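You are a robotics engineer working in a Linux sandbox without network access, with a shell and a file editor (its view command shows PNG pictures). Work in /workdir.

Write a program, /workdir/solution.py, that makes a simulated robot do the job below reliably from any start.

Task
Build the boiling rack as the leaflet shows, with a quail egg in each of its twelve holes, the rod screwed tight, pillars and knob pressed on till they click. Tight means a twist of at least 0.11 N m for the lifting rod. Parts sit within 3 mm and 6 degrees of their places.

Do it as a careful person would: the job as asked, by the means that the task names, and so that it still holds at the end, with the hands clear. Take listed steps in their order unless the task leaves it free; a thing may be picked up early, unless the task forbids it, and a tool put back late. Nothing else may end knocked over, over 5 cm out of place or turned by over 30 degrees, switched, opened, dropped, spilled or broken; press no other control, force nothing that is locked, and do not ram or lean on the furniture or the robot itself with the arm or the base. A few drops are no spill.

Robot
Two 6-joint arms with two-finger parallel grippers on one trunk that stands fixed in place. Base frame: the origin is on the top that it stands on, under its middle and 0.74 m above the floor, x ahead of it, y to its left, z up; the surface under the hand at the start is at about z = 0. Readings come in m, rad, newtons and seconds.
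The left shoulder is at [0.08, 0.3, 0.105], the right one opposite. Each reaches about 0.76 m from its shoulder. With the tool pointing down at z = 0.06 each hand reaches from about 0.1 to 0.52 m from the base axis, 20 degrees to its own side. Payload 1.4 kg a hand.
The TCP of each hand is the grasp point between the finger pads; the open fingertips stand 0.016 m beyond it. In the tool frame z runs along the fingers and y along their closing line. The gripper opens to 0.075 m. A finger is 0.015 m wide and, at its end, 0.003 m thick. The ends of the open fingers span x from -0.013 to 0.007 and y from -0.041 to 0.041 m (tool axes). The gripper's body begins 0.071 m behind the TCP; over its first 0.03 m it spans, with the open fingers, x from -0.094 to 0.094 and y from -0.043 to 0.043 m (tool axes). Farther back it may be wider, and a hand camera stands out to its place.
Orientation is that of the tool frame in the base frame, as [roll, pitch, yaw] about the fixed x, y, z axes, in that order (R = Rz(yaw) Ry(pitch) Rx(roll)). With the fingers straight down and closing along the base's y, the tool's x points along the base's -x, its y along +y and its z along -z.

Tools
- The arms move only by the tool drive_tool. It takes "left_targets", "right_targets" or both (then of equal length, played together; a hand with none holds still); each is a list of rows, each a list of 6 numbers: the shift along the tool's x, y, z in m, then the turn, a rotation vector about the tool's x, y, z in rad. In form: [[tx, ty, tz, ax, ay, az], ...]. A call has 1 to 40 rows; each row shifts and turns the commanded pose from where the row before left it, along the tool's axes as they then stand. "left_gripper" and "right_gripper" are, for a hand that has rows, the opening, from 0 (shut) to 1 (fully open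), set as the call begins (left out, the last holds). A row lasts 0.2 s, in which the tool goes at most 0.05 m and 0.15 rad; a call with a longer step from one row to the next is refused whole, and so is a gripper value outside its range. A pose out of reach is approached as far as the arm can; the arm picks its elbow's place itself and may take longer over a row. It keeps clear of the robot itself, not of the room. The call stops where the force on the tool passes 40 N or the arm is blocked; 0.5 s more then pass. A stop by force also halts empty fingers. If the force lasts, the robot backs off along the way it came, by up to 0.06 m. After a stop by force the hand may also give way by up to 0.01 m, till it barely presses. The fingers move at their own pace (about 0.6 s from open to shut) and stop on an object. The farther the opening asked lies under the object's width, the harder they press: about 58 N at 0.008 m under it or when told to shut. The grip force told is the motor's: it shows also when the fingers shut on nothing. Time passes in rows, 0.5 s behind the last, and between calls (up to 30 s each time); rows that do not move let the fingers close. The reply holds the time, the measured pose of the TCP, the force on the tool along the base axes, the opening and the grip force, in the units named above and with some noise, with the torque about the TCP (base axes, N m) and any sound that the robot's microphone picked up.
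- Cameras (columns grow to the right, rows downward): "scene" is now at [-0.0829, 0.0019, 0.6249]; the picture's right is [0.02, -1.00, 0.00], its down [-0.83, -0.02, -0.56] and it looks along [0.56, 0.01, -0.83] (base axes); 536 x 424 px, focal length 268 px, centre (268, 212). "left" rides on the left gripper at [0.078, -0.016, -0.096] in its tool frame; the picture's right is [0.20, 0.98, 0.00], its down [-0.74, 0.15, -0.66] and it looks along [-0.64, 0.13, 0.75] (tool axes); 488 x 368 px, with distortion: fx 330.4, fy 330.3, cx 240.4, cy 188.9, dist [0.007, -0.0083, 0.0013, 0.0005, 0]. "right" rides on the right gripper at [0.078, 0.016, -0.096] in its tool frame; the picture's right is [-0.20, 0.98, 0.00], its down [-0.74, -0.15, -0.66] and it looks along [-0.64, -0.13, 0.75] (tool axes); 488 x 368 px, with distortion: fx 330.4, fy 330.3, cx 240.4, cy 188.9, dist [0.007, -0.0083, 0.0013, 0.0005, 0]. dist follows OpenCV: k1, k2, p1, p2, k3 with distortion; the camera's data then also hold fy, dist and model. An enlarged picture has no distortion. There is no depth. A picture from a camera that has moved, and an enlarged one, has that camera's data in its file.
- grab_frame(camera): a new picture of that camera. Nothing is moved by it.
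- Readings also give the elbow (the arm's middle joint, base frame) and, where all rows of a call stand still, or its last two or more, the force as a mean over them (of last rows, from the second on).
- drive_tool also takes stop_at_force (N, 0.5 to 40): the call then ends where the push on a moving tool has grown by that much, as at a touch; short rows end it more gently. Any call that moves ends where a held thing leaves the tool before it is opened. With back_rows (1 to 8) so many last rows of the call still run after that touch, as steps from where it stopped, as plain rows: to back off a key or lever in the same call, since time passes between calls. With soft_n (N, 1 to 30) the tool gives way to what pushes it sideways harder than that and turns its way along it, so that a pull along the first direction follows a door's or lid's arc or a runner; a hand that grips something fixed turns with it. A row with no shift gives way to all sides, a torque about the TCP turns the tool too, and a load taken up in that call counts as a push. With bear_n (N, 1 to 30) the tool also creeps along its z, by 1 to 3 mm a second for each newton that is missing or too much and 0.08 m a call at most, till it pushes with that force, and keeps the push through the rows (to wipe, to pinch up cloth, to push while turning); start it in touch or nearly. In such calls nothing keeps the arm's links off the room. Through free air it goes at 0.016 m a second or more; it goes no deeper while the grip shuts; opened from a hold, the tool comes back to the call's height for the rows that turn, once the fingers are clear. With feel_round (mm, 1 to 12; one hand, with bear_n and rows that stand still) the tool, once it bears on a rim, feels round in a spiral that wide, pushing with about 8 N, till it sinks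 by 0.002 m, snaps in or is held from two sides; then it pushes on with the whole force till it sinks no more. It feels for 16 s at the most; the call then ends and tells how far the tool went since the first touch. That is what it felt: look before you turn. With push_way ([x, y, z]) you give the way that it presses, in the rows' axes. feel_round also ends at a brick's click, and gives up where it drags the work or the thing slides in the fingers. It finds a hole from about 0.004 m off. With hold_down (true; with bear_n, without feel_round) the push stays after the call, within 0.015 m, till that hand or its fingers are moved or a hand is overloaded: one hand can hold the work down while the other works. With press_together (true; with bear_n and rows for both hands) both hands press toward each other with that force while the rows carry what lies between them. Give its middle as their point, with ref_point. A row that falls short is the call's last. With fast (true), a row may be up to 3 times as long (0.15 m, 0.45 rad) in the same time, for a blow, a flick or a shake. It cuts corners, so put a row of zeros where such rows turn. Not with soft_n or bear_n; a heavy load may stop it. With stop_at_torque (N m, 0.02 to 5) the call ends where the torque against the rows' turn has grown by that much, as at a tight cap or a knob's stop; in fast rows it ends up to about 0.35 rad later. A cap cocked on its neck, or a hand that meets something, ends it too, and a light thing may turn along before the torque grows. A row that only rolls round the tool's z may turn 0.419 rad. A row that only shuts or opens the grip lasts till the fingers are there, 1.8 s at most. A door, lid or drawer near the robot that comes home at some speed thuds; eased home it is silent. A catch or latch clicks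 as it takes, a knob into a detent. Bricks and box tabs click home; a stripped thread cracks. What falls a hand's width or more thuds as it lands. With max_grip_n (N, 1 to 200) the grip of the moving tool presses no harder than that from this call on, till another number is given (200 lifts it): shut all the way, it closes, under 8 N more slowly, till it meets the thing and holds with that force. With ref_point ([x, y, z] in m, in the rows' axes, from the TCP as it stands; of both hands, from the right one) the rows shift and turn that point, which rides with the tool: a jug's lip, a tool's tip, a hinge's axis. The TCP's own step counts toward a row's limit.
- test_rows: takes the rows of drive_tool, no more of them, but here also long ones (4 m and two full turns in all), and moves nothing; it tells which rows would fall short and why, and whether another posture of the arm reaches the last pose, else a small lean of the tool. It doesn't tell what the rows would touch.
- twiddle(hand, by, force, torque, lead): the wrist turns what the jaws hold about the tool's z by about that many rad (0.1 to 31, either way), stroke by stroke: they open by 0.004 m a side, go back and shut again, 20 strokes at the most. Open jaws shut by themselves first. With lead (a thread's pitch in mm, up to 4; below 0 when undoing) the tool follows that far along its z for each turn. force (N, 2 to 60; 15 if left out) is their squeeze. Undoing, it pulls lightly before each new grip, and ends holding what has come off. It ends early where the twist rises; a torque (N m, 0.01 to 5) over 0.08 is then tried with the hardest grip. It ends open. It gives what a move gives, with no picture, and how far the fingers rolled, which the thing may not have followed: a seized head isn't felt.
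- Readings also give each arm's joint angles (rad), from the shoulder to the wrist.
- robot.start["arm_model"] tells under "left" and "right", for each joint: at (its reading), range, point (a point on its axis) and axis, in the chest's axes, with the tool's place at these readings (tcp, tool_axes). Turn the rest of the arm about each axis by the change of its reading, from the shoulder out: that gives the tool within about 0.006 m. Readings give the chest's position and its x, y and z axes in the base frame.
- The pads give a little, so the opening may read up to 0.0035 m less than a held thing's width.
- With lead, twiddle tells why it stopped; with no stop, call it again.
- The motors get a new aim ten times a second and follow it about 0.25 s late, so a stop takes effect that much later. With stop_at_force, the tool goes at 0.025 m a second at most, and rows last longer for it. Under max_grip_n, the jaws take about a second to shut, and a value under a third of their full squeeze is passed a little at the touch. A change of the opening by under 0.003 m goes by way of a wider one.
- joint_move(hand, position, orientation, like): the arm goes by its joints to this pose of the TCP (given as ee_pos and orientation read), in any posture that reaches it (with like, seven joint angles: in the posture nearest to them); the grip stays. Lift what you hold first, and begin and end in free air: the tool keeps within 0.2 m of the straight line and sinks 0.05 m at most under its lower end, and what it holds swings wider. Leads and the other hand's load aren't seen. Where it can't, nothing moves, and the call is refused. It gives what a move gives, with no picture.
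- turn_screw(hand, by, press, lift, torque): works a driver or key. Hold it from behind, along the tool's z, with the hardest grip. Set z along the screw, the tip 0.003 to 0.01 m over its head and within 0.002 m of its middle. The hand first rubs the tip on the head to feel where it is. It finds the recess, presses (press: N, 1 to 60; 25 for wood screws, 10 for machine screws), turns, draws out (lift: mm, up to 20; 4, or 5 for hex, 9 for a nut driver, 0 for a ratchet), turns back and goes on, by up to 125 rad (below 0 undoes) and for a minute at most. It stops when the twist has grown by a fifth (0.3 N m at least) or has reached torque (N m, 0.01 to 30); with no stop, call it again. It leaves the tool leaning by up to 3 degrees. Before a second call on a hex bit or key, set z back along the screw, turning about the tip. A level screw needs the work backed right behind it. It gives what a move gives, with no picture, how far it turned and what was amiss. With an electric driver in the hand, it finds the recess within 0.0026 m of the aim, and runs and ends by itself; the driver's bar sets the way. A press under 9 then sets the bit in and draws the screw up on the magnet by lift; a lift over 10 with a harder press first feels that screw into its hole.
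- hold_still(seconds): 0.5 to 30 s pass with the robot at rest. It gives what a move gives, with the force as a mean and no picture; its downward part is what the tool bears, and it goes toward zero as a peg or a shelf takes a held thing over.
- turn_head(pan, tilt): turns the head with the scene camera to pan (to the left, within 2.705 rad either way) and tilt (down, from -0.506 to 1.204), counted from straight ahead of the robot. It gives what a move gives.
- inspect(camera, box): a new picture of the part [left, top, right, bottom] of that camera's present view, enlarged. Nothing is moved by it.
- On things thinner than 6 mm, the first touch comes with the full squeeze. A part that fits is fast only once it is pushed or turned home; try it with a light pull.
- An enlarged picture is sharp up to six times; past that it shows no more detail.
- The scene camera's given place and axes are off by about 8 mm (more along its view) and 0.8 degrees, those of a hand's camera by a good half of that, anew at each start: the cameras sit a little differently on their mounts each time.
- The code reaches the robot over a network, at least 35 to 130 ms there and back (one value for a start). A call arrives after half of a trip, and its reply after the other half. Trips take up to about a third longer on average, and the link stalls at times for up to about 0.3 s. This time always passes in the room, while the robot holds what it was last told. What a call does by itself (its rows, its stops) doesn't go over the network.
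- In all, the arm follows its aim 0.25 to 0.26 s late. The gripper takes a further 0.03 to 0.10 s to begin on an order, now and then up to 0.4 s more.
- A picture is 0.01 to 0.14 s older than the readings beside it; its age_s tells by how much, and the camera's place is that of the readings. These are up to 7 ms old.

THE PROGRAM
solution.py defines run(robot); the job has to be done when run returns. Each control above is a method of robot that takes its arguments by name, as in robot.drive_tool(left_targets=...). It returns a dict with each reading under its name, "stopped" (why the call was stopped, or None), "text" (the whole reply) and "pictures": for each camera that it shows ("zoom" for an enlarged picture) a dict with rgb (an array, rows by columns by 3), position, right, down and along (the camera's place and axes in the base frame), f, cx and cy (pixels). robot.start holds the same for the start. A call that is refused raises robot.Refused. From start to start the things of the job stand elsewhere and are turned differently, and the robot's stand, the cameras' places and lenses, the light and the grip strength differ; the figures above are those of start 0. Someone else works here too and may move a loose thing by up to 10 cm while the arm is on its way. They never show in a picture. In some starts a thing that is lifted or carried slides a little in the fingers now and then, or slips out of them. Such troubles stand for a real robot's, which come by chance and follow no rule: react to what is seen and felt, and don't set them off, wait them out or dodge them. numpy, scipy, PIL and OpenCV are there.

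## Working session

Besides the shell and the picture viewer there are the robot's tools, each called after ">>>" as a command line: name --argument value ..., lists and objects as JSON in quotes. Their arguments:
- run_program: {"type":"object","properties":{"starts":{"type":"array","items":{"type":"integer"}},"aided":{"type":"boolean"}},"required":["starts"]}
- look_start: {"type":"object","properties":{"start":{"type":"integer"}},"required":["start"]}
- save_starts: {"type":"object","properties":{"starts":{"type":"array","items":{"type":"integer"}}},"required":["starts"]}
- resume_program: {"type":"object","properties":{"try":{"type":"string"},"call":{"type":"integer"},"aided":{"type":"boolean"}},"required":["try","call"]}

Start 0 reads:
t: 0.0
left_ee_pos: [0.3967, 0.2958, 0.1288]
left_orientation: [-3.133, -0.02, -3.141]
left_ft_force: [0.7, 0.9, 0.7]
left_torque: [-0.01, -0.03, -0.01]
left_width: 0.0748
left_finger_force: 0.0
left_joint angles: [0.007, 0.447, 0.0, 1.264, 1.449, 1.562, 0.009]
left_elbow: [0.192, 0.2992, 0.3414]
right_ee_pos: [0.3879, -0.2213, 0.1242]
right_orientation: [-3.14, -0.019, 3.137]
right_ft_force: [-0.7, -1.3, 0.2]
right_torque: [0.01, -0.01, -0.02]
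right_width: 0.075
right_finger_force: 0.1
right_joint angles: [0.208, 0.442, 0.0, 1.29, 1.428, 1.569, 0.213]
right_elbow: [0.1891, -0.2734, 0.3445]
chest position: [0.0, -0.0, 0.1051]
chest axes: [[1.0, 0.0, 0.0], [0.0, 1.0, 0.0], [0.0, 0.0, 1.0]]
head pan, tilt: [0.024, 0.974]
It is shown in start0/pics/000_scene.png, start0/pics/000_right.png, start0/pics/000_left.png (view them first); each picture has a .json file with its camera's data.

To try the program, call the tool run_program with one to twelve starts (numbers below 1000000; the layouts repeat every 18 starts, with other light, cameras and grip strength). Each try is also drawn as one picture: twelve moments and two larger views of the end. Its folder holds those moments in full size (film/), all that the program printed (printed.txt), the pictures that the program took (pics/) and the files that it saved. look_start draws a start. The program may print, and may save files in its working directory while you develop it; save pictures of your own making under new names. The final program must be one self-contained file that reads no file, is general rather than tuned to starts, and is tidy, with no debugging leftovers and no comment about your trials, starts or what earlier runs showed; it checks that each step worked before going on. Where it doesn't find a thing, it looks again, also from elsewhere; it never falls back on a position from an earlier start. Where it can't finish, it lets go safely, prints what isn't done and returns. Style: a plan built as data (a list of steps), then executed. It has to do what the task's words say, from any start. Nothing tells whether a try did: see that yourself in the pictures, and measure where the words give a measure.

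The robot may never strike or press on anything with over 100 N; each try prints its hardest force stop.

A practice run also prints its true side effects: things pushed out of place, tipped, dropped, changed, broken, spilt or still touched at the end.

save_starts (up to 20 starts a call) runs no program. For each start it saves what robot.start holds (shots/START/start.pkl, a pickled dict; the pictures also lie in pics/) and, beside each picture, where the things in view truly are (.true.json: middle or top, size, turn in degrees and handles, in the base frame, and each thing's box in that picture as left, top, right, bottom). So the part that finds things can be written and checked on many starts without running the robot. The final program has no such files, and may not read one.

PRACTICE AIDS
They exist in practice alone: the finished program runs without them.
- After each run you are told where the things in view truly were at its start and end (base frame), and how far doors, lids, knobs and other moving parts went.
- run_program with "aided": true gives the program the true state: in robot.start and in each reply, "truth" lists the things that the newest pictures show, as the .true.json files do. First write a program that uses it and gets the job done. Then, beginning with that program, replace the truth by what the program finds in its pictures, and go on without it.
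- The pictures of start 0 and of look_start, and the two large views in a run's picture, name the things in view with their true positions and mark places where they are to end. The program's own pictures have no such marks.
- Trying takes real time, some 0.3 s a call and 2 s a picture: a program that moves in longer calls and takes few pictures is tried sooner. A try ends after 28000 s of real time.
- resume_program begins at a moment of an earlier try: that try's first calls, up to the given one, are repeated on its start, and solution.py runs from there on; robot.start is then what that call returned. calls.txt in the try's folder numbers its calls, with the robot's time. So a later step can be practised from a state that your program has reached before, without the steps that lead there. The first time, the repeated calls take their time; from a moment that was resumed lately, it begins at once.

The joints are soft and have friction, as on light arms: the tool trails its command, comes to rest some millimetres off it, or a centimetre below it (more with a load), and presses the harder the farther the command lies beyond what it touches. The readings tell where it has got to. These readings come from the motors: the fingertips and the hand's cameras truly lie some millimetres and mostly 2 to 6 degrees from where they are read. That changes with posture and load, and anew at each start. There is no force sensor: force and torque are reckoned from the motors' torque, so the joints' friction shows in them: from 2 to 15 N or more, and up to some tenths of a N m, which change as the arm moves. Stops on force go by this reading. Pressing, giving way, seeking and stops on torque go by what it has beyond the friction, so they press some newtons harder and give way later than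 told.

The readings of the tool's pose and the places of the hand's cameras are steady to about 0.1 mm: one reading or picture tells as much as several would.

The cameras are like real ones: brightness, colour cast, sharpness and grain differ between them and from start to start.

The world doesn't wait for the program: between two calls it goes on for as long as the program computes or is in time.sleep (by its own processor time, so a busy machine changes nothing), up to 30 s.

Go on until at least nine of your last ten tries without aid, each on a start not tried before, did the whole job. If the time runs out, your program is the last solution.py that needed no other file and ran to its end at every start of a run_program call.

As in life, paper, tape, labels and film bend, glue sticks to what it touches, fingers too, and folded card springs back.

```bash
cd /workdir; ls -laR . | head -50; cat start0/pics/*.json; nproc; free -g
```

```text
.:
total 16
drwxr-xr-x  4 agent agent 4096 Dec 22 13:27 .
drwxr-xr-x 22 root  root  4096 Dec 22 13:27 ..
drwxr-xr-x  2 agent agent 4096 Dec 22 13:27 pics
drwxr-xr-x  3 agent agent 4096 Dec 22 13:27 start0

./pics:
total 8
drwxr-xr-x 2 agent agent 4096 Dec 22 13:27 .
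drwxr-xr-x 4 agent agent 4096 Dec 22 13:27 ..

./start0:
total 12
drwxr-xr-x 3 agent agent 4096 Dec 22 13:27 .
drwxr-xr-x 4 agent agent 4096 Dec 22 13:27 ..
drwxr-xr-x 2 agent agent 4096 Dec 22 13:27 pics

./start0/pics:
total 748
drwxr-xr-x 2 agent agent   4096 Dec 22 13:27 .
drwxr-xr-x 3 agent agent   4096 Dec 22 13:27 ..
-rw-r--r-- 1 agent agent    276 Jan  1  1970 000_left.json
-rw-r--r-- 1 agent agent 207402 Jan  1  1970 000_left.png
-rw-r--r-- 1 agent agent    275 Jan  1  1970 000_right.json
-rw-r--r-- 1 agent agent 186614 Jan  1  1970 000_right.png
-rw-r--r-- 1 agent agent    199 Jan  1  1970 000_scene.json
-rw-r--r-- 1 agent agent 345946 Jan  1  1970 000_scene.png
{"position": [0.3208, 0.2793, 0.2267], "right": [-0.2047, 0.9788, -0.0048], "down": [0.7507, 0.1602, 0.6409], "along": [0.6281, 0.1276, -0.7676], "f": 330.4, "cx": 240.4, "cy": 188.9, "fy": 330.3, "dist": [0.007, -0.0083, 0.0013, 0.0005, 0], "model": "radial", "age_s": 0.118}{"position": [0.3122, -0.2043, 0.2215], "right": [0.2065, 0.9784, -0.0066], "down": [0.7503, -0.1541, 0.6428], "along": [0.6279, -0.1377, -0.766], "f": 330.4, "cx": 240.4, "cy": 188.9, "fy": 330.3, "dist": [0.007, -0.0083, 0.0013, 0.0005, 0], "model": "radial", "age_s": 0.1}{"position": [-0.0829, 0.0019, 0.6249], "right": [0.0245, -0.9997, 0.0], "down": [-0.8272, -0.0203, -0.5616], "along": [0.5614, 0.0137, -0.8274], "f": 267.5, "cx": 268.0, "cy": 212.0, "age_s": 0.122}2
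               total        used        free      shared  buff/cache   available
Mem:               3           0           3           0           0           3
Swap:              0           0           0
```

View /workdir/start0/pics/000_scene.png

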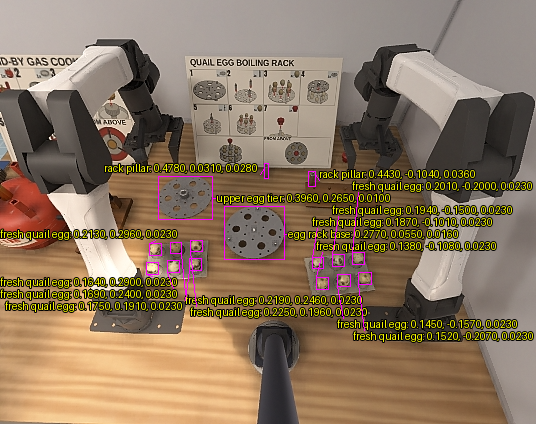

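View /workdir/start0/pics/000_right.png

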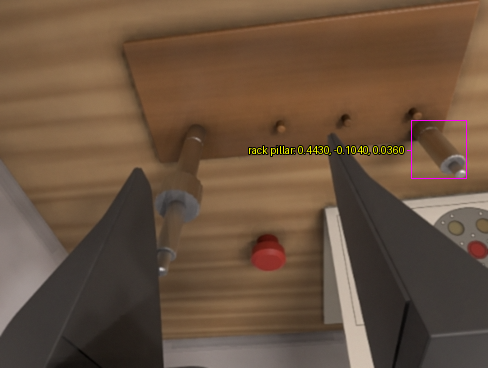

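View /workdir/start0/pics/000_left.png

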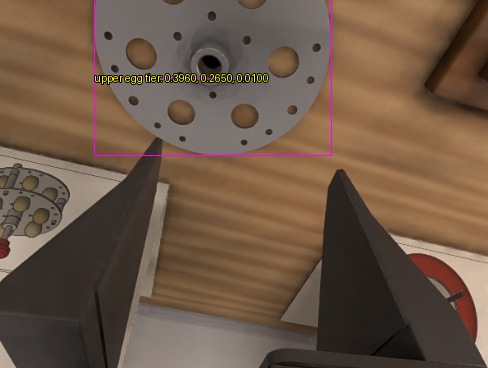

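>>> save_starts --starts '[0,1,2,3,4,5,6,7,8,9,10,11,12,13,14,15,16,17]'

```text
shots/0: start.pkl, pics/000_scene.true.json, pics/000_right.true.json, pics/000_left.true.json
shots/1: start.pkl, pics/000_scene.true.json, pics/000_right.true.json, pics/000_left.true.json
shots/2: start.pkl, pics/000_scene.true.json, pics/000_right.true.json, pics/000_left.true.json
shots/3: start.pkl, pics/000_scene.true.json, pics/000_right.true.json, pics/000_left.true.json
shots/4: start.pkl, pics/000_scene.true.json, pics/000_right.true.json, pics/000_left.true.json
shots/5: start.pkl, pics/000_scene.true.json, pics/000_right.true.json, pics/000_left.true.json
shots/6: start.pkl, pics/000_scene.true.json, pics/000_right.true.json, pics/000_left.true.json
shots/7: start.pkl, pics/000_scene.true.json, pics/000_right.true.json, pics/000_left.true.json
shots/8: start.pkl, pics/000_scene.true.json, pics/000_right.true.json, pics/000_left.true.json
shots/9: start.pkl, pics/000_scene.true.json, pics/000_right.true.json, pics/000_left.true.json
shots/10: start.pkl, pics/000_scene.true.json, pics/000_right.true.json, pics/000_left.true.json
shots/11: start.pkl, pics/000_scene.true.json, pics/000_right.true.json, pics/000_left.true.json
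shots/12: start.pkl, pics/000_scene.true.json, pics/000_right.true.json, pics/000_left.true.json
shots/13: start.pkl, pics/000_scene.true.json, pics/000_right.true.json, pics/000_left.true.json
shots/14: start.pkl, pics/000_scene.true.json, pics/000_right.true.json, pics/000_left.true.json
shots/15: start.pkl, pics/000_scene.true.json, pics/000_right.true.json, pics/000_left.true.json
shots/16: start.pkl, pics/000_scene.true.json, pics/000_right.true.json, pics/000_left.true.json
shots/17: start.pkl, pics/000_scene.true.json, pics/000_right.true.json, pics/000_left.true.json
```

```bash
cd /workdir; ls -R shots | head -40; cat shots/0/pics/*scene*.true.json; python3 -c "
import pickle
d=pickle.load(open('shots/0/start.pkl','rb'))
for k,v in d.items():
    if k!='pictures': print(k,':',v)
"; python3 -c "import cv2,scipy,numpy,sys;print(cv2.__version__,scipy.__version__,numpy.__version__,sys.version)"; pip list 2>/dev/null
```

```text
shots:
0
1
10
11
12
13
14
15
16
17
2
3
4
5
6
7
8
9

shots/0:
pics
start.pkl

shots/0/pics:
000_left.json
000_left.png
000_left.true.json
000_right.json
000_right.png
000_right.true.json
000_scene.json
000_scene.png
000_scene.true.json

shots/1:
pics
start.pkl

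shots/1/pics:
{"time_s": 0.0, "things": [{"name": "egg rack base", "centre": [0.277, 0.055, 0.016], "size": [0.156, 0.154, 0.031], "yaw": -95.0, "tilt": 0, "foot_top_z": [0.0, 0.031], "box": [224, 206, 284, 259]}, {"name": "upper egg tier", "centre": [0.396, 0.265, 0.01], "size": [0.156, 0.154, 0.02], "yaw": 102.0, "tilt": 0, "foot_top_z": [0.0, 0.02], "box": [158, 176, 212, 219]}, {"name": "fresh quail egg", "centre": [0.164, 0.29, 0.023], "size": [0.034, 0.027, 0.027], "yaw": 133.0, "tilt": 90, "foot_top_z": [0.006, 0.04], "box": [146, 262, 158, 274]}, {"name": "fresh quail egg", "centre": [0.213, 0.296, 0.023], "size": [0.034, 0.027, 0.027], "yaw": 145.0, "tilt": 90, "foot_top_z": [0.006, 0.04], "box": [149, 243, 161, 255]}, {"name": "fresh quail egg", "centre": [0.169, 0.24, 0.023], "size": [0.034, 0.027, 0.027], "yaw": 56.0, "tilt": 90, "foot_top_z": [0.006, 0.04], "box": [167, 260, 179, 272]}, {"name": "fresh quail egg", "centre": [0.219, 0.246, 0.023], "size": [0.034, 0.027, 0.027], "yaw": -171.0, "tilt": 90, "foot_top_z": [0.006, 0.04], "box": [170, 242, 181, 253]}, {"name": "fresh quail egg", "centre": [0.175, 0.191, 0.023], "size": [0.034, 0.027, 0.027], "yaw": 12.0, "tilt": 90, "foot_top_z": [0.006, 0.04], "box": [189, 258, 201, 270]}, {"name": "fresh quail egg", "centre": [0.225, 0.196, 0.023], "size": [0.034, 0.027, 0.027], "yaw": -140.0, "tilt": 90, "foot_top_z": [0.006, 0.04], "box": [190, 240, 202, 251]}, {"name": "fresh quail egg", "centre": [0.138, -0.108, 0.023], "size": [0.034, 0.027, 0.027], "yaw": 4.0, "tilt": 90, "foot_top_z": [0.006, 0.04], "box": [316, 277, 328, 289]}, {"name": "fresh quail egg", "centre": [0.187, -0.101, 0.023], "size": [0.034, 0.027, 0.027], "yaw": 10.0, "tilt": 90, "foot_top_z": [0.006, 0.04], "box": [312, 257, 323, 268]}, {"name":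 "fresh quail egg", "centre": [0.145, -0.157, 0.023], "size": [0.034, 0.027, 0.027], "yaw": 13.0, "tilt": 90, "foot_top_z": [0.006, 0.04], "box": [337, 274, 350, 286]}, {"name": "fresh quail egg", "centre": [0.194, -0.15, 0.023], "size": [0.034, 0.027, 0.027], "yaw": 119.0, "tilt": 90, "foot_top_z": [0.006, 0.04], "box": [332, 254, 344, 266]}, {"name": "fresh quail egg", "centre": [0.152, -0.207, 0.023], "size": [0.034, 0.027, 0.027], "yaw": -132.0, "tilt": 90, "foot_top_z": [0.006, 0.04], "box": [358, 272, 371, 284]}, {"name": "fresh quail egg", "centre": [0.201, -0.2, 0.023], "size": [0.034, 0.027, 0.027], "yaw": 69.0, "tilt": 90, "foot_top_z": [0.006, 0.04], "box": [352, 252, 364, 264]}, {"name": "rack pillar", "centre": [0.478, 0.031, 0.028], "size": [0.014, 0.014, 0.056], "yaw": 116.0, "tilt": 0, "foot_top_z": [0.0, 0.056], "box": [264, 163, 268, 178]}, {"name": "rack pillar", "centre": [0.443, -0.104, 0.036], "size": [0.014, 0.014, 0.056], "yaw": -7.0, "tilt": 0, "foot_top_z": [0.008, 0.064], "box": [308, 171, 315, 186]}]}stopped : None
text : t: 0.0
left_ee_pos: [0.3967, 0.2958, 0.1288]
left_orientation: [-3.133, -0.02, -3.141]
left_ft_force: [0.7, 0.9, 0.7]
left_torque: [-0.01, -0.03, -0.01]
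left_width: 0.0748
left_finger_force: 0.0
left_joint angles: [0.007, 0.447, 0.0, 1.264, 1.449, 1.562, 0.009]
left_elbow: [0.192, 0.2992, 0.3414]
right_ee_pos: [0.3879, -0.2213, 0.1242]
right_orientation: [-3.14, -0.019, 3.137]
right_ft_force: [-0.7, -1.3, 0.2]
right_torque: [0.01, -0.01, -0.02]
right_width: 0.075
right_finger_force: 0.1
right_joint angles: [0.208, 0.442, 0.0, 1.29, 1.428, 1.569, 0.213]
right_elbow: [0.1891, -0.2734, 0.3445]
chest position: [0.0, -0.0, 0.1051]
chest axes: [[1.0, 0.0, 0.0], [0.0, 1.0, 0.0], [0.0, 0.0, 1.0]]
head pan, tilt: [0.024, 0.974]
t : 0.0
left_ee_pos : [0.3967, 0.2958, 0.1288]
left_orientation : [-3.133, -0.02, -3.141]
left_ft_force : [0.7, 0.9, 0.7]
left_torque : [-0.01, -0.03, -0.01]
left_width : 0.0748
left_finger_force : 0.0
left_joint angles : [0.007, 0.447, 0.0, 1.264, 1.449, 1.562, 0.009]
left_elbow : [0.192, 0.2992, 0.3414]
right_ee_pos : [0.3879, -0.2213, 0.1242]
right_orientation : [-3.14, -0.019, 3.137]
right_ft_force : [-0.7, -1.3, 0.2]
right_torque : [0.01, -0.01, -0.02]
right_width : 0.075
right_finger_force : 0.1
right_joint angles : [0.208, 0.442, 0.0, 1.29, 1.428, 1.569, 0.213]
right_elbow : [0.1891, -0.2734, 0.3445]
chest position : [0.0, -0.0, 0.1051]
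chest axes : [[1.0, 0.0, 0.0], [0.0, 1.0, 0.0], [0.0, 0.0, 1.0]]
head pan, tilt : [0.024, 0.974]
arm_model : {'left': {'at': [0.00768, 0.44768, 0.0, 1.26362, 1.4488, 1.56242, 0.00803], 'range': [[-2.58309, 3.01942], [-1.53589, 2.05949], [0.0, 0.0], [0.03491, 3.05433], [-1.53589, 1.53589], [0.03491, 3.10669], [-2.05949, 2.05949]], 'point': [[0.06, 0.3, -0.0409], [0.08, 0.2998, 0.0], [0.08, 0.2998, 0.0], [0.1943, 0.299, 0.238], [0.4452, 0.297, 0.2631], [0.4834, 0.2968, 0.1884], [0.4432, 0.2968, 0.1538]], 'axis': [[0.0, 0.0, -1.0], [0.0076, 1.0, 0.0], [0.0, 0.0, 0.0], [0.0076, 1.0, 0.0], [0.0076, 1.0, 0.0], [0.9998, -0.0076, -0.0185], [0.0185, 0.0082, 0.9998]], 'slides': [False, False, False, False, False, False, False], 'tcp': [0.3968, 0.2957, 0.0237], 'tool_axes': [[-0.9998, -0.0003, 0.0185], [-0.0005, 1.0, -0.0082], [-0.0185, -0.0082, -0.9998]]}, 'right': {'at': [0.20752, 0.44227, 0.0, 1.28927, 1.42855, 1.56888, 0.21276], 'range': [[-2.58309, 3.01942], [-1.53589, 2.05949], [0.0, 0.0], [0.03491, 3.05433], [-1.53589, 1.53589], [0.03491, 3.10669], [-2.05949, 2.05949]], 'point': [[0.06, -0.3, -0.0409], [0.0796, -0.2959, 0.0], [0.0796, -0.2959, 0.0], [0.1901, -0.2726, 0.2386], [0.4362, -0.2207, 0.2586], [0.4735, -0.2129, 0.1839], [0.4342, -0.2211, 0.1494]], 'axis': [[0.0, 0.0, 1.0], [-0.2061, 0.9785, 0.0], [0.0, 0.0, 0.0], [-0.2061, 0.9785, 0.0], [-0.2061, 0.9785, 0.0], [-0.9784, -0.2061, 0.0185], [-0.0185, -0.002, -0.9998]], 'slides': [False, False, False, False, False, False, False], 'tcp': [0.3878, -0.2211, 0.0192], 'tool_axes': [[-0.9998, 0.0052, 0.0185], [0.0052, 1.0, -0.0021], [-0.0185, -0.002, -0.9998]]}}
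4.12.0 1.16.1 2.3.5 3.13.15 (main, Aug  5 2026, 12:25:43) [GCC 15.3.0]
```

```bash
cd /workdir; python3 -c "
from PIL import Image
import numpy as np
for part,rng in enumerate([range(0,6),range(6,12),range(12,18)]):
    ims=[Image.open(f'shots/{i}/pics/000_scene.png').convert('RGB') for i in rng]
    W=Image.new('RGB',(536*3,424*2))
    for k,im in enumerate(ims): W.paste(im,((k%3)*536,(k//3)*424))
    W.save(f'/tmp/m{part}.png')
"
python3 -c "
import json
for i in range(18):
    print('---',i)
    seen={}
    for c in ['scene','left','right']:
        for t in json.load(open(f'shots/{i}/pics/000_{c}.true.json'))['things']:
            seen[(t['name'],tuple(t['centre']))]=t
    eggs=[t['centre'][:2] for t in seen.values() if 'quail' in t['name']]
    for t in seen.values():
        if 'quail' not in t['name']: print(t['name'],t['centre'],t['size'],t['yaw'],t['tilt'],t['foot_top_z'], {k:v for k,v in t.items() if k not in ('name','centre','size','yaw','tilt','foot_top_z','box')})
    print(len(eggs),eggs)
"
```

```text
--- 0
egg rack base [0.277, 0.055, 0.016] [0.156, 0.154, 0.031] -95.0 0 [0.0, 0.031] {}
upper egg tier [0.396, 0.265, 0.01] [0.156, 0.154, 0.02] 102.0 0 [0.0, 0.02] {}
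rack pillar [0.478, 0.031, 0.028] [0.014, 0.014, 0.056] 116.0 0 [0.0, 0.056] {}
rack pillar [0.443, -0.104, 0.036] [0.014, 0.014, 0.056] -7.0 0 [0.008, 0.064] {}
12 [[0.164, 0.29], [0.213, 0.296], [0.169, 0.24], [0.219, 0.246], [0.175, 0.191], [0.225, 0.196], [0.138, -0.108], [0.187, -0.101], [0.145, -0.157], [0.194, -0.15], [0.152, -0.207], [0.201, -0.2]]
--- 1
egg rack base [0.355, -0.04, 0.016] [0.156, 0.154, 0.031] -89.0 0 [0.0, 0.031] {}
upper egg tier [0.433, 0.179, 0.01] [0.156, 0.154, 0.02] -172.0 0 [0.0, 0.02] {}
rack pillar [0.19, -0.015, 0.028] [0.014, 0.014, 0.056] -57.0 0 [0.0, 0.056] {}
rack pillar [0.452, -0.121, 0.007] [0.014, 0.014, 0.056] -180.0 90 [-0.002, 0.015] {}
12 [[0.165, 0.205], [0.211, 0.223], [0.184, 0.158], [0.23, 0.177], [0.202, 0.112], [0.249, 0.131], [0.211, -0.211], [0.26, -0.203], [0.219, -0.261], [0.268, -0.252], [0.228, -0.31], [0.277, -0.302]]
--- 2
egg rack base [0.359, 0.04, 0.016] [0.156, 0.154, 0.031] -83.0 0 [0.0, 0.031] {}
upper egg tier [0.434, 0.254, 0.01] [0.156, 0.154, 0.02] -76.0 0 [0.0, 0.02] {}
rack pillar [0.221, 0.002, 0.028] [0.014, 0.014, 0.056] -28.0 0 [0.0, 0.056] {}
rack pillar [0.19, -0.047, 0.028] [0.014, 0.014, 0.056] -133.0 0 [0.0, 0.056] {}
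12 [[0.233, 0.329], [0.283, 0.33], [0.234, 0.279], [0.284, 0.279], [0.235, 0.229], [0.285, 0.229], [0.157, -0.117], [0.205, -0.105], [0.169, -0.166], [0.218, -0.153], [0.182, -0.214], [0.23, -0.202]]
--- 3
egg rack base [0.273, -0.07, 0.016] [0.156, 0.154, 0.031] -94.0 0 [0.0, 0.031] {}
upper egg tier [0.443, 0.14, 0.01] [0.156, 0.154, 0.02] -104.0 0 [0.0, 0.02] {}
rack pillar [0.119, -0.189, 0.028] [0.014, 0.014, 0.056] -175.0 0 [0.0, 0.056] {}
rack pillar [0.634, -0.324, 0.028] [0.014, 0.014, 0.056] -79.0 0 [0.0, 0.056] {}
12 [[0.226, 0.193], [0.275, 0.182], [0.215, 0.144], [0.264, 0.133], [0.204, 0.095], [0.253, 0.084], [0.236, -0.242], [0.286, -0.241], [0.238, -0.292], [0.288, -0.291], [0.239, -0.342], [0.289, -0.341]]
--- 4
egg rack base [0.347, -0.042, 0.016] [0.156, 0.154, 0.031] -89.0 0 [0.0, 0.031] {}
upper egg tier [0.445, 0.193, 0.01] [0.156, 0.154, 0.02] 69.0 0 [0.0, 0.02] {}
rack pillar [0.237, -0.104, 0.028] [0.014, 0.014, 0.056] 174.0 0 [0.0, 0.056] {}
rack pillar [0.346, -0.337, 0.028] [0.014, 0.014, 0.056] 180.0 0 [0.0, 0.056] {}
12 [[0.219, 0.213], [0.264, 0.193], [0.198, 0.167], [0.244, 0.147], [0.178, 0.121], [0.224, 0.101], [0.195, -0.236], [0.241, -0.218], [0.213, -0.283], [0.26, -0.264], [0.231, -0.329], [0.278, -0.311]]
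--- 5
egg rack base [0.345, -0.244, 0.016] [0.156, 0.154, 0.031] -94.0 0 [0.0, 0.031] {}
upper egg tier [0.433, -0.02, 0.01] [0.156, 0.154, 0.02] -89.0 0 [0.0, 0.02] {}
rack pillar [0.444, -0.533, 0.036] [0.014, 0.014, 0.056] 77.0 0 [0.008, 0.064] {}
rack pillar [0.299, -0.385, 0.028] [0.014, 0.014, 0.056] 45.0 0 [0.0, 0.056] {}
12 [[0.147, -0.037], [0.189, -0.064], [0.12, -0.079], [0.162, -0.106], [0.093, -0.121], [0.136, -0.148], [0.158, -0.421], [0.207, -0.412], [0.167, -0.47], [0.216, -0.461], [0.176, -0.519], [0.225, -0.51]]
--- 6
egg rack base [0.269, 0.027, 0.016] [0.156, 0.154, 0.031] -72.0 0 [0.0, 0.031] {}
upper egg tier [0.45, 0.285, 0.01] [0.156, 0.154, 0.02] -89.0 0 [0.0, 0.02] {}
rack pillar [0.472, 0.108, 0.028] [0.014, 0.014, 0.056] -137.0 0 [0.0, 0.056] {}
rack pillar [0.363, -0.31, 0.028] [0.014, 0.014, 0.056] 129.0 0 [0.0, 0.056] {}
12 [[0.233, 0.277], [0.282, 0.268], [0.223, 0.228], [0.272, 0.219], [0.214, 0.179], [0.263, 0.17], [0.232, -0.114], [0.282, -0.112], [0.234, -0.164], [0.284, -0.162], [0.237, -0.214], [0.286, -0.212]]
--- 7
egg rack base [0.238, -0.058, 0.016] [0.156, 0.154, 0.031] -70.0 0 [0.0, 0.031] {}
upper egg tier [0.435, 0.196, 0.01] [0.156, 0.154, 0.02] -98.0 0 [0.0, 0.02] {}
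rack pillar [0.383, -0.134, 0.028] [0.014, 0.014, 0.056] 1.0 0 [0.0, 0.056] {}
rack pillar [0.362, -0.334, 0.028] [0.014, 0.014, 0.056] 162.0 0 [0.0, 0.056] {}
12 [[0.192, 0.204], [0.24, 0.188], [0.176, 0.157], [0.223, 0.141], [0.16, 0.11], [0.207, 0.094], [0.197, -0.236], [0.246, -0.224], [0.209, -0.284], [0.258, -0.272], [0.222, -0.333], [0.27, -0.321]]
--- 8
egg rack base [0.216, 0.052, 0.016] [0.156, 0.154, 0.031] 87.0 0 [0.0, 0.031] {}
upper egg tier [0.439, 0.266, 0.01] [0.156, 0.154, 0.02] 2.0 0 [0.0, 0.02] {}
rack pillar [0.528, 0.154, 0.028] [0.014, 0.014, 0.056] 71.0 0 [0.0, 0.056] {}
rack pillar [0.522, -0.154, 0.028] [0.014, 0.014, 0.056] 29.0 0 [0.0, 0.056] {}
12 [[0.153, 0.287], [0.194, 0.315], [0.182, 0.245], [0.223, 0.274], [0.21, 0.204], [0.251, 0.233], [0.231, -0.104], [0.28, -0.092], [0.243, -0.152], [0.292, -0.141], [0.254, -0.201], [0.303, -0.19]]
--- 9
egg rack base [0.226, -0.072, 0.016] [0.156, 0.154, 0.031] 150.0 0 [0.0, 0.031] {}
upper egg tier [0.446, 0.139, 0.01] [0.156, 0.154, 0.02] 101.0 0 [0.0, 0.02] {}
rack pillar [0.508, -0.091, 0.028] [0.014, 0.014, 0.056] 148.0 0 [0.0, 0.056] {}
rack pillar [0.393, -0.05, 0.028] [0.014, 0.014, 0.056] -41.0 0 [0.0, 0.056] {}
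12 [[0.194, 0.219], [0.241, 0.202], [0.177, 0.172], [0.224, 0.155], [0.16, 0.125], [0.207, 0.108], [0.25, -0.215], [0.3, -0.215], [0.25, -0.265], [0.3, -0.265], [0.25, -0.315], [0.3, -0.315]]
--- 10
egg rack base [0.253, 0.033, 0.016] [0.156, 0.154, 0.031] 161.0 0 [0.0, 0.031] {}
upper egg tier [0.441, 0.299, 0.01] [0.156, 0.154, 0.02] -99.0 0 [0.0, 0.02] {}
rack pillar [0.512, -0.227, 0.028] [0.014, 0.014, 0.056] 96.0 0 [0.0, 0.056] {}
rack pillar [0.483, 0.04, 0.028] [0.014, 0.014, 0.056] -5.0 0 [0.0, 0.056] {}
12 [[0.248, 0.334], [0.297, 0.322], [0.237, 0.285], [0.285, 0.274], [0.225, 0.237], [0.274, 0.225], [0.27, -0.149], [0.32, -0.147], [0.272, -0.199], [0.322, -0.197], [0.275, -0.249], [0.324, -0.247]]
--- 11
egg rack base [0.384, -0.046, 0.016] [0.156, 0.154, 0.031] -153.0 0 [0.0, 0.031] {}
upper egg tier [0.452, 0.178, 0.01] [0.156, 0.154, 0.02] -86.0 0 [0.0, 0.02] {}
rack pillar [0.491, -0.219, 0.028] [0.014, 0.014, 0.056] -40.0 0 [0.0, 0.056] {}
rack pillar [0.522, -0.004, 0.028] [0.014, 0.014, 0.056] -146.0 0 [0.0, 0.056] {}
12 [[0.15, 0.157], [0.197, 0.138], [0.131, 0.111], [0.178, 0.092], [0.112, 0.064], [0.159, 0.046], [0.155, -0.107], [0.203, -0.094], [0.168, -0.155], [0.216, -0.143], [0.181, -0.204], [0.229, -0.191]]
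--- 12
egg rack base [0.376, 0.047, 0.016] [0.156, 0.154, 0.031] -93.0 0 [0.0, 0.031] {}
upper egg tier [0.443, 0.297, 0.01] [0.156, 0.154, 0.02] -96.0 0 [0.0, 0.02] {}
rack pillar [0.28, -0.109, 0.028] [0.014, 0.014, 0.056] -89.0 0 [0.0, 0.056] {}
rack pillar [0.237, -0.03, 0.028] [0.014, 0.014, 0.056] 104.0 0 [0.0, 0.056] {}
12 [[0.135, 0.161], [0.175, 0.191], [0.165, 0.121], [0.205, 0.151], [0.194, 0.081], [0.235, 0.111], [0.142, -0.107], [0.19, -0.092], [0.157, -0.155], [0.205, -0.14], [0.172, -0.203], [0.219, -0.188]]
--- 13
egg rack base [0.353, -0.061, 0.016] [0.156, 0.154, 0.031] -91.0 0 [0.0, 0.031] {}
upper egg tier [0.445, 0.189, 0.01] [0.156, 0.154, 0.02] -79.0 0 [0.0, 0.02] {}
rack pillar [0.325, 0.077, 0.028] [0.014, 0.014, 0.056] 54.0 0 [0.0, 0.056] {}
rack pillar [0.227, -0.003, 0.028] [0.014, 0.014, 0.056] 67.0 0 [0.0, 0.056] {}
12 [[0.129, 0.153], [0.179, 0.157], [0.133, 0.103], [0.183, 0.107], [0.137, 0.053], [0.187, 0.057], [0.252, -0.201], [0.302, -0.204], [0.249, -0.251], [0.299, -0.254], [0.246, -0.301], [0.296, -0.304]]
--- 14
egg rack base [0.421, 0.041, 0.016] [0.156, 0.154, 0.031] -92.0 0 [0.0, 0.031] {}
upper egg tier [0.444, 0.223, 0.01] [0.156, 0.154, 0.02] -94.0 0 [0.0, 0.02] {}
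rack pillar [0.237, -0.053, 0.028] [0.014, 0.014, 0.056] -25.0 0 [0.0, 0.056] {}
rack pillar [0.154, -0.1, 0.028] [0.014, 0.014, 0.056] 125.0 0 [0.0, 0.056] {}
12 [[0.173, 0.215], [0.22, 0.197], [0.155, 0.168], [0.202, 0.15], [0.138, 0.121], [0.184, 0.103], [0.242, -0.111], [0.292, -0.108], [0.245, -0.161], [0.296, -0.158], [0.249, -0.211], [0.298, -0.208]]
--- 15
egg rack base [0.302, 0.068, 0.016] [0.156, 0.154, 0.031] 94.0 0 [0.0, 0.031] {}
upper egg tier [0.431, 0.295, 0.01] [0.156, 0.154, 0.02] -98.0 0 [0.0, 0.02] {}
rack pillar [0.461, -0.063, 0.028] [0.014, 0.014, 0.056] 145.0 0 [0.0, 0.056] {}
rack pillar [0.517, -0.211, 0.028] [0.014, 0.014, 0.056] -122.0 0 [0.0, 0.056] {}
12 [[0.25, 0.315], [0.299, 0.308], [0.243, 0.265], [0.292, 0.258], [0.236, 0.216], [0.286, 0.209], [0.224, -0.102], [0.272, -0.118], [0.208, -0.149], [0.256, -0.165], [0.193, -0.197], [0.24, -0.213]]
--- 16
egg rack base [0.17, 0.012, 0.016] [0.156, 0.154, 0.031] -90.0 0 [0.0, 0.031] {}
upper egg tier [0.434, 0.306, 0.01] [0.156, 0.154, 0.02] -96.0 0 [0.0, 0.02] {}
rack pillar [0.191, -0.107, 0.028] [0.014, 0.014, 0.056] 55.0 0 [0.0, 0.056] {}
rack pillar [0.373, -0.017, 0.028] [0.014, 0.014, 0.056] 24.0 0 [0.0, 0.056] {}
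12 [[0.248, 0.265], [0.296, 0.253], [0.236, 0.216], [0.284, 0.204], [0.224, 0.168], [0.272, 0.156], [0.303, -0.163], [0.353, -0.161], [0.304, -0.213], [0.355, -0.211], [0.306, -0.263], [0.356, -0.261]]
--- 17
egg rack base [0.339, -0.051, 0.016] [0.156, 0.154, 0.031] -157.0 0 [0.0, 0.031] {}
upper egg tier [0.425, 0.152, 0.01] [0.156, 0.154, 0.02] -90.0 0 [0.0, 0.02] {}
rack pillar [0.359, -0.414, 0.028] [0.014, 0.014, 0.056] -74.0 0 [0.0, 0.056] {}
rack pillar [0.359, -0.292, 0.028] [0.014, 0.014, 0.056] 63.0 0 [0.0, 0.056] {}
12 [[0.249, 0.21], [0.297, 0.195], [0.234, 0.162], [0.281, 0.147], [0.218, 0.115], [0.266, 0.1], [0.255, -0.216], [0.305, -0.217], [0.255, -0.266], [0.305, -0.267], [0.255, -0.316], [0.304, -0.317]]
```

View /tmp/m0.png

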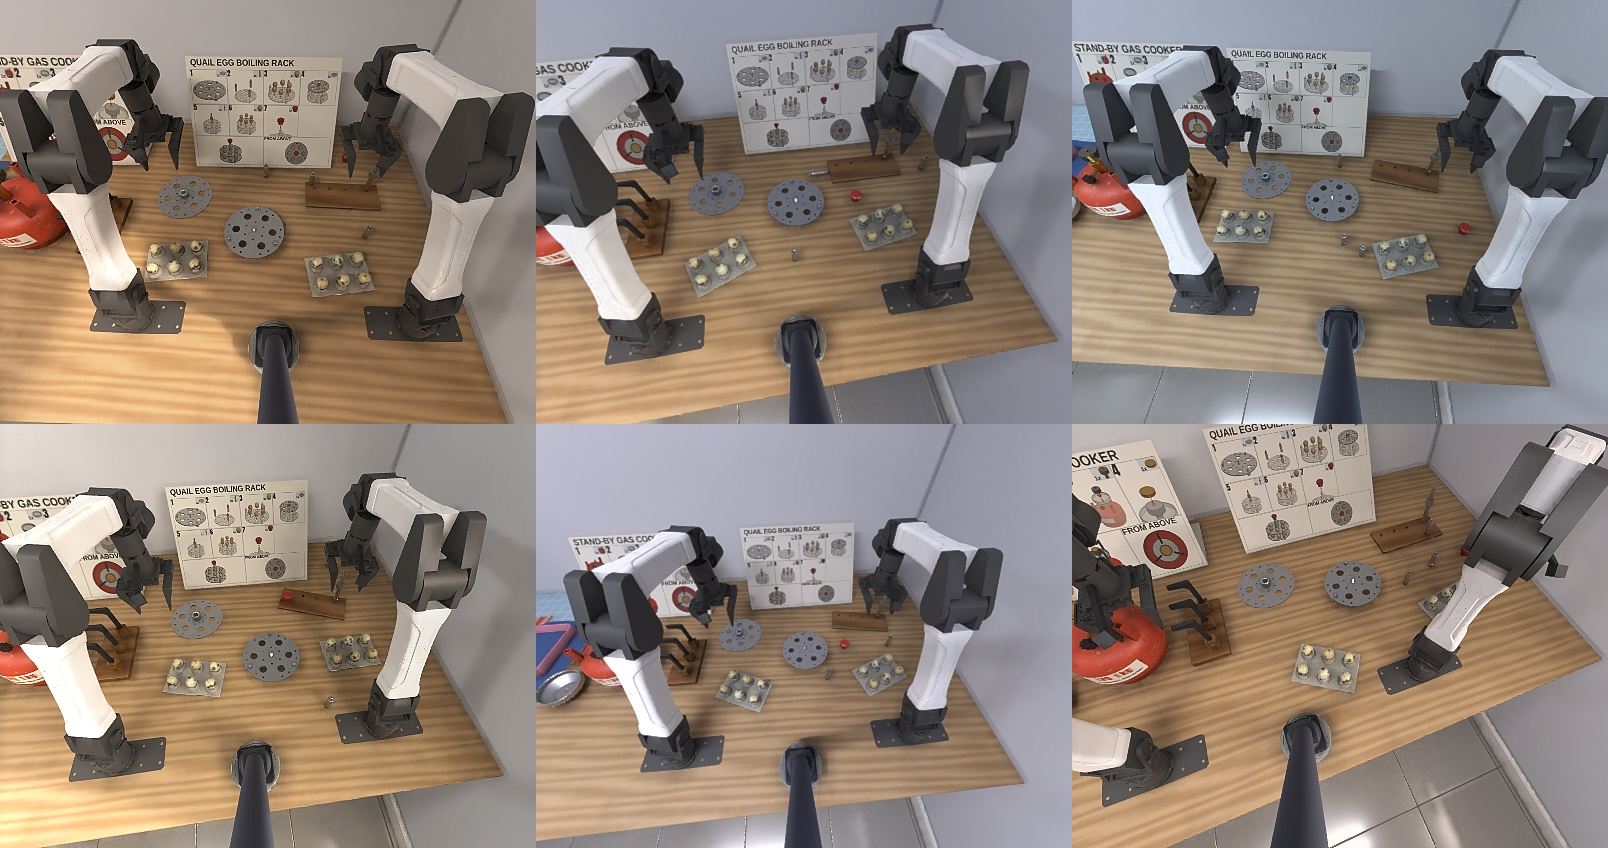

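View /tmp/m1.png

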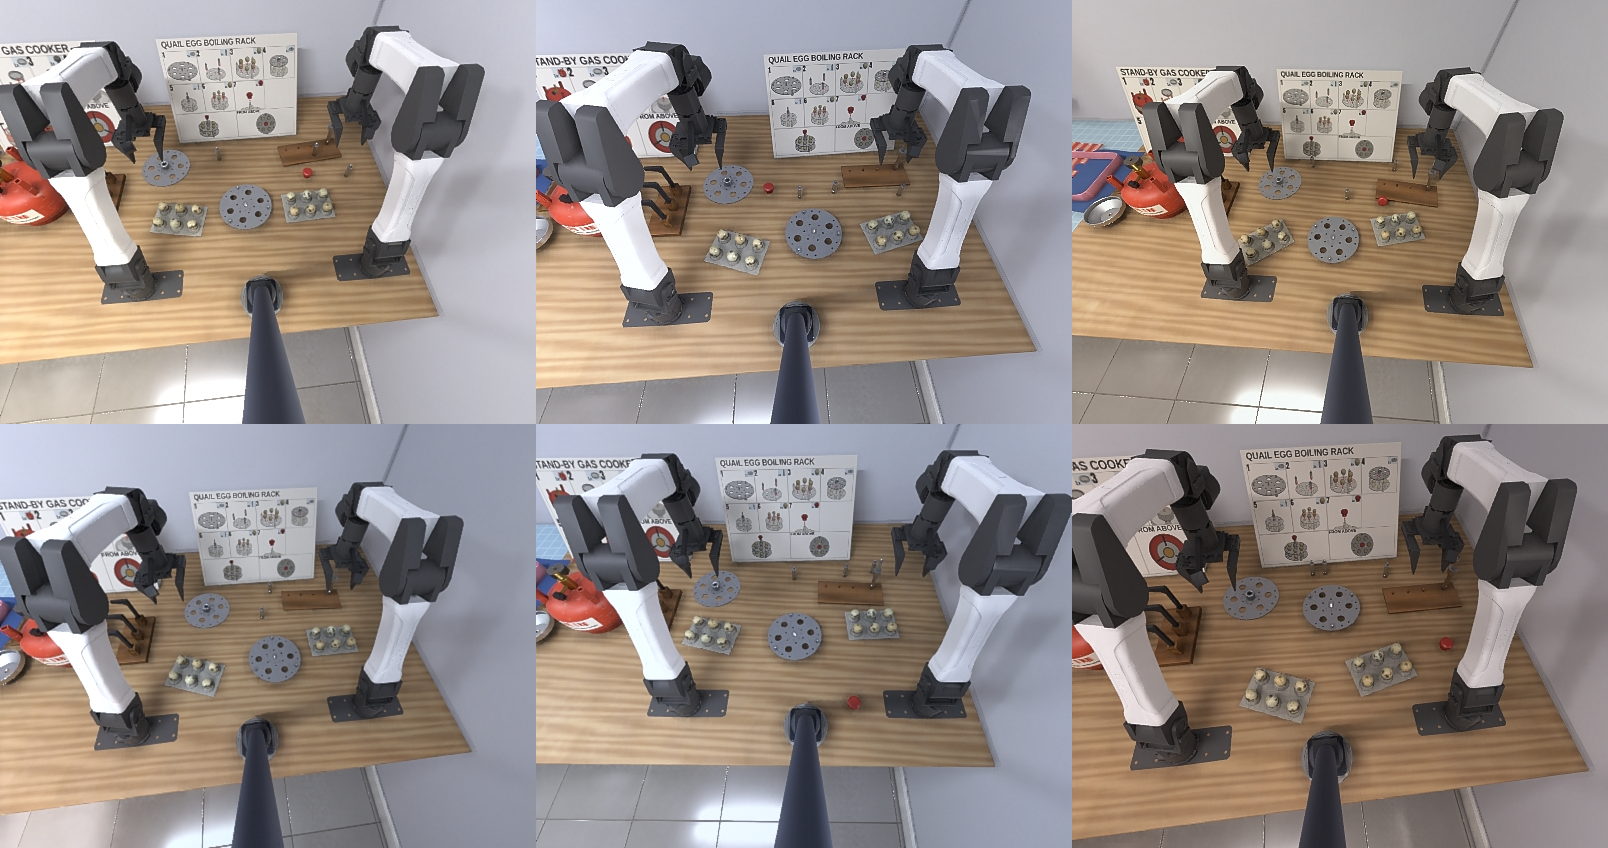

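View /tmp/m2.png

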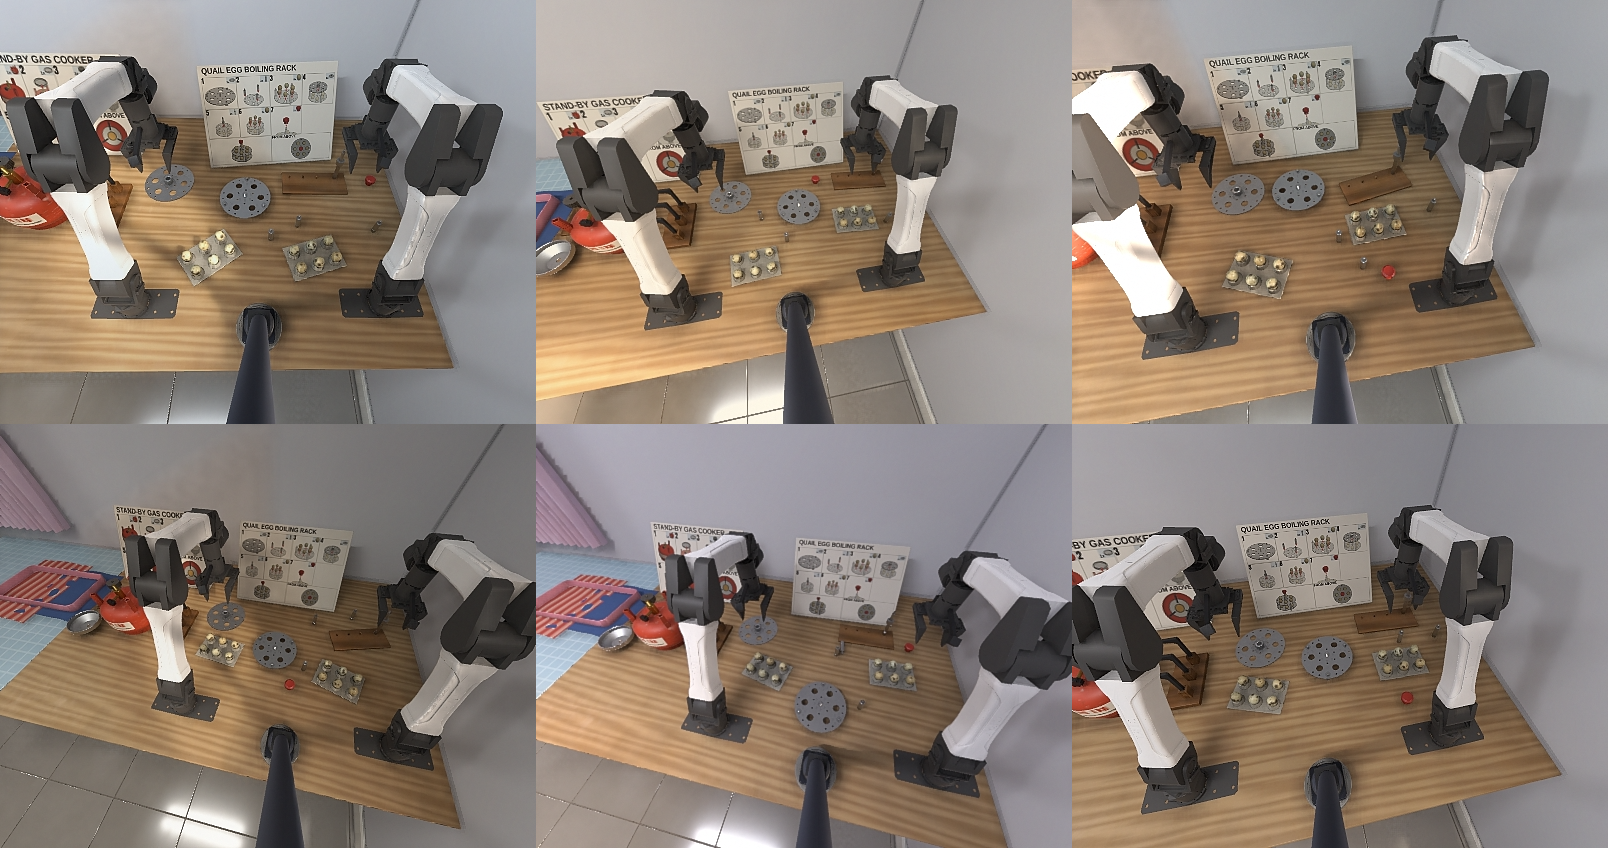

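```bash
cd /workdir; cat > solution.py <<'EOF'
import numpy as np, json
from PIL import Image
def run(robot):
    print(json.dumps(robot.start.get('truth')))
    for name,box in [('leaf',[180,50,350,175]),('l1',[185,65,265,105]),('l2',[262,65,342,105]),('l3',[185,100,265,140]),('l4',[240,100,330,170]),('l5',[200,130,260,170]),('base',[215,198,295,268]),('tier',[150,168,222,228]),('stand',[295,150,390,220]),('eggs',[298,220,388,300])]:
        r=robot.inspect(camera='scene',box=box)
        p=r['pictures']['zoom']
        print(name,p['rgb'].shape,{k:v for k,v in p.items() if k!='rgb'})
        print(r['text'][:300])
        print(json.dumps(r.get('truth')))
        Image.fromarray(p['rgb']).save(f'z_{name}.png')
    r=robot.grab_frame(camera='right')
    print(r.keys()); print(r['text']); print(r.get('truth'))
    print([a for a in dir(robot) if not a.startswith('_')])
EOF
```

```text
(no output)
```

>>> run_program --starts '[0]' --aided true

```text
start 0: the program ran to its end; ended at 3 s after 11 calls; force stops 0; side effects: none; picture: runs/002_start0/film.png
truly, at the start (base frame, m): egg rack base middle [0.277, 0.055, 0.016], turned -95.0 degrees; upper egg tier middle [0.396, 0.265, 0.01], turned 102.0 degrees; fresh quail egg middle [0.164, 0.29, 0.023], turned 133.0 degrees; fresh quail egg middle [0.213, 0.296, 0.023], turned 145.0 degrees; fresh quail egg middle [0.169, 0.24, 0.023], turned 56.0 degrees; fresh quail egg middle [0.219, 0.246, 0.023], turned -171.0 degrees; fresh quail egg middle [0.175, 0.191, 0.023], turned 12.0 degrees; fresh quail egg middle [0.225, 0.196, 0.023], turned -140.0 degrees; fresh quail egg middle [0.138, -0.108, 0.023], turned 4.0 degrees; fresh quail egg middle [0.187, -0.101, 0.023], turned 10.0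 degrees; fresh quail egg middle [0.145, -0.157, 0.023], turned 13.0 degrees; fresh quail egg middle [0.194, -0.15, 0.023], turned 119.0 degrees; fresh quail egg middle [0.152, -0.207, 0.023], turned -132.0 degrees; fresh quail egg middle [0.201, -0.2, 0.023], turned 69.0 degrees; rack pillar middle [0.478, 0.031, 0.028], turned 116.0 degrees; rack pillar middle [0.443, -0.104, 0.036], turned -7.0 degrees
truly, at the end (base frame, m): egg rack base middle [0.277, 0.055, 0.016], turned -95.0 degrees; upper egg tier middle [0.396, 0.265, 0.01], turned 102.0 degrees; fresh quail egg middle [0.164, 0.29, 0.023], turned 133.0 degrees; fresh quail egg middle [0.213, 0.296, 0.023], turned 145.0 degrees; fresh quail egg middle [0.169, 0.24, 0.023], turned 56.0 degrees; fresh quail egg middle [0.219, 0.246, 0.023], turned -171.0 degrees; fresh quail egg middle [0.175, 0.191, 0.023], turned 12.0 degrees; fresh quail egg middle [0.225, 0.196, 0.023], turned -140.0 degrees; fresh quail egg middle [0.138, -0.108, 0.023], turned 4.0 degrees; fresh quail egg middle [0.187, -0.101, 0.023], turned 10.0 degrees; fresh quail egg middle [0.145, -0.157, 0.023], turned 13.0 degrees; fresh quail egg middle [0.194, -0.15, 0.023], turned 119.0 degrees; fresh quail egg middle [0.152, -0.207, 0.023], turned -132.0 degrees; fresh quail egg middle [0.201, -0.2, 0.023], turned 69.0 degrees; rack pillar middle [0.478, 0.031, 0.028], turned 116.0 degrees; rack pillar middle [0.443, -0.104, 0.036], turned -7.0 degrees
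4, 0.056], "yaw": -7.0, "tilt": 0, "foot_top_z": [0.008, 0.064]}]
dict_keys(['stopped', 'text', 'taken', 'truth', 'pictures'])
taken
[{'name': 'egg rack base', 'centre': [0.277, 0.055, 0.016], 'size': [0.156, 0.154, 0.031], 'yaw': -95.0, 'tilt': 0, 'foot_top_z': [0.0, 0.031]}, {'name': 'upper egg tier', 'centre': [0.396, 0.265, 0.01], 'size': [0.156, 0.154, 0.02], 'yaw': 102.0, 'tilt': 0, 'foot_top_z': [0.0, 0.02]}, {'name': 'fresh quail egg', 'centre': [0.164, 0.29, 0.023], 'size': [0.034, 0.027, 0.027], 'yaw': 133.0, 'tilt': 90, 'foot_top_z': [0.006, 0.04]}, {'name': 'fresh quail egg', 'centre': [0.213, 0.296, 0.023], 'size': [0.034, 0.027, 0.027], 'yaw': 145.0, 'tilt': 90, 'foot_top_z': [0.006, 0.04]}, {'name': 'fresh quail egg', 'centre': [0.169, 0.24, 0.023], 'size': [0.034, 0.027, 0.027], 'yaw': 56.0, 'tilt': 90, 'foot_top_z': [0.006, 0.04]}, {'name': 'fresh quail egg', 'centre': [0.219, 0.246, 0.023], 'size': [0.034, 0.027, 0.027], 'yaw': -171.0, 'tilt': 90, 'foot_top_z': [0.006, 0.04]}, {'name': 'fresh quail egg', 'centre': [0.175, 0.191, 0.023], 'size': [0.034, 0.027, 0.027], 'yaw': 12.0, 'tilt': 90, 'foot_top_z': [0.006, 0.04]}, {'name': 'fresh quail egg', 'centre': [0.225, 0.196, 0.023], 'size': [0.034, 0.027, 0.027], 'yaw': -140.0, 'tilt': 90, 'foot_top_z': [0.006, 0.04]}, {'name': 'fresh quail egg', 'centre': [0.138, -0.108, 0.023], 'size': [0.034, 0.027, 0.027], 'yaw': 4.0, 'tilt': 90, 'foot_top_z': [0.006, 0.04]}, {'name': 'fresh quail egg', 'centre': [0.187, -0.101, 0.023], 'size': [0.034, 0.027, 0.027], 'yaw': 10.0, 'tilt': 90, 'foot_top_z': [0.006, 0.04]}, {'name': 'fresh quail egg', 'centre': [0.145, -0.157, 0.023], 'size': [0.034, 0.027, 0.027], 'yaw': 13.0, 'tilt': 90, 'foot_top_z': [0.006, 0.04]}, {'name': 'fresh quail egg', 'centre': [0.194, -0.15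, 0.023], 'size': [0.034, 0.027, 0.027], 'yaw': 119.0, 'tilt': 90, 'foot_top_z': [0.006, 0.04]}, {'name': 'fresh quail egg', 'centre': [0.152, -0.207, 0.023], 'size': [0.034, 0.027, 0.027], 'yaw': -132.0, 'tilt': 90, 'foot_top_z': [0.006, 0.04]}, {'name': 'fresh quail egg', 'centre': [0.201, -0.2, 0.023], 'size': [0.034, 0.027, 0.027], 'yaw': 69.0, 'tilt': 90, 'foot_top_z': [0.006, 0.04]}, {'name': 'rack pillar', 'centre': [0.478, 0.031, 0.028], 'size': [0.014, 0.014, 0.056], 'yaw': 116.0, 'tilt': 0, 'foot_top_z': [0.0, 0.056]}, {'name': 'rack pillar', 'centre': [0.443, -0.104, 0.036], 'size': [0.014, 0.014, 0.056], 'yaw': -7.0, 'tilt': 0, 'foot_top_z': [0.008, 0.064]}]
['Refused', 'start']
```

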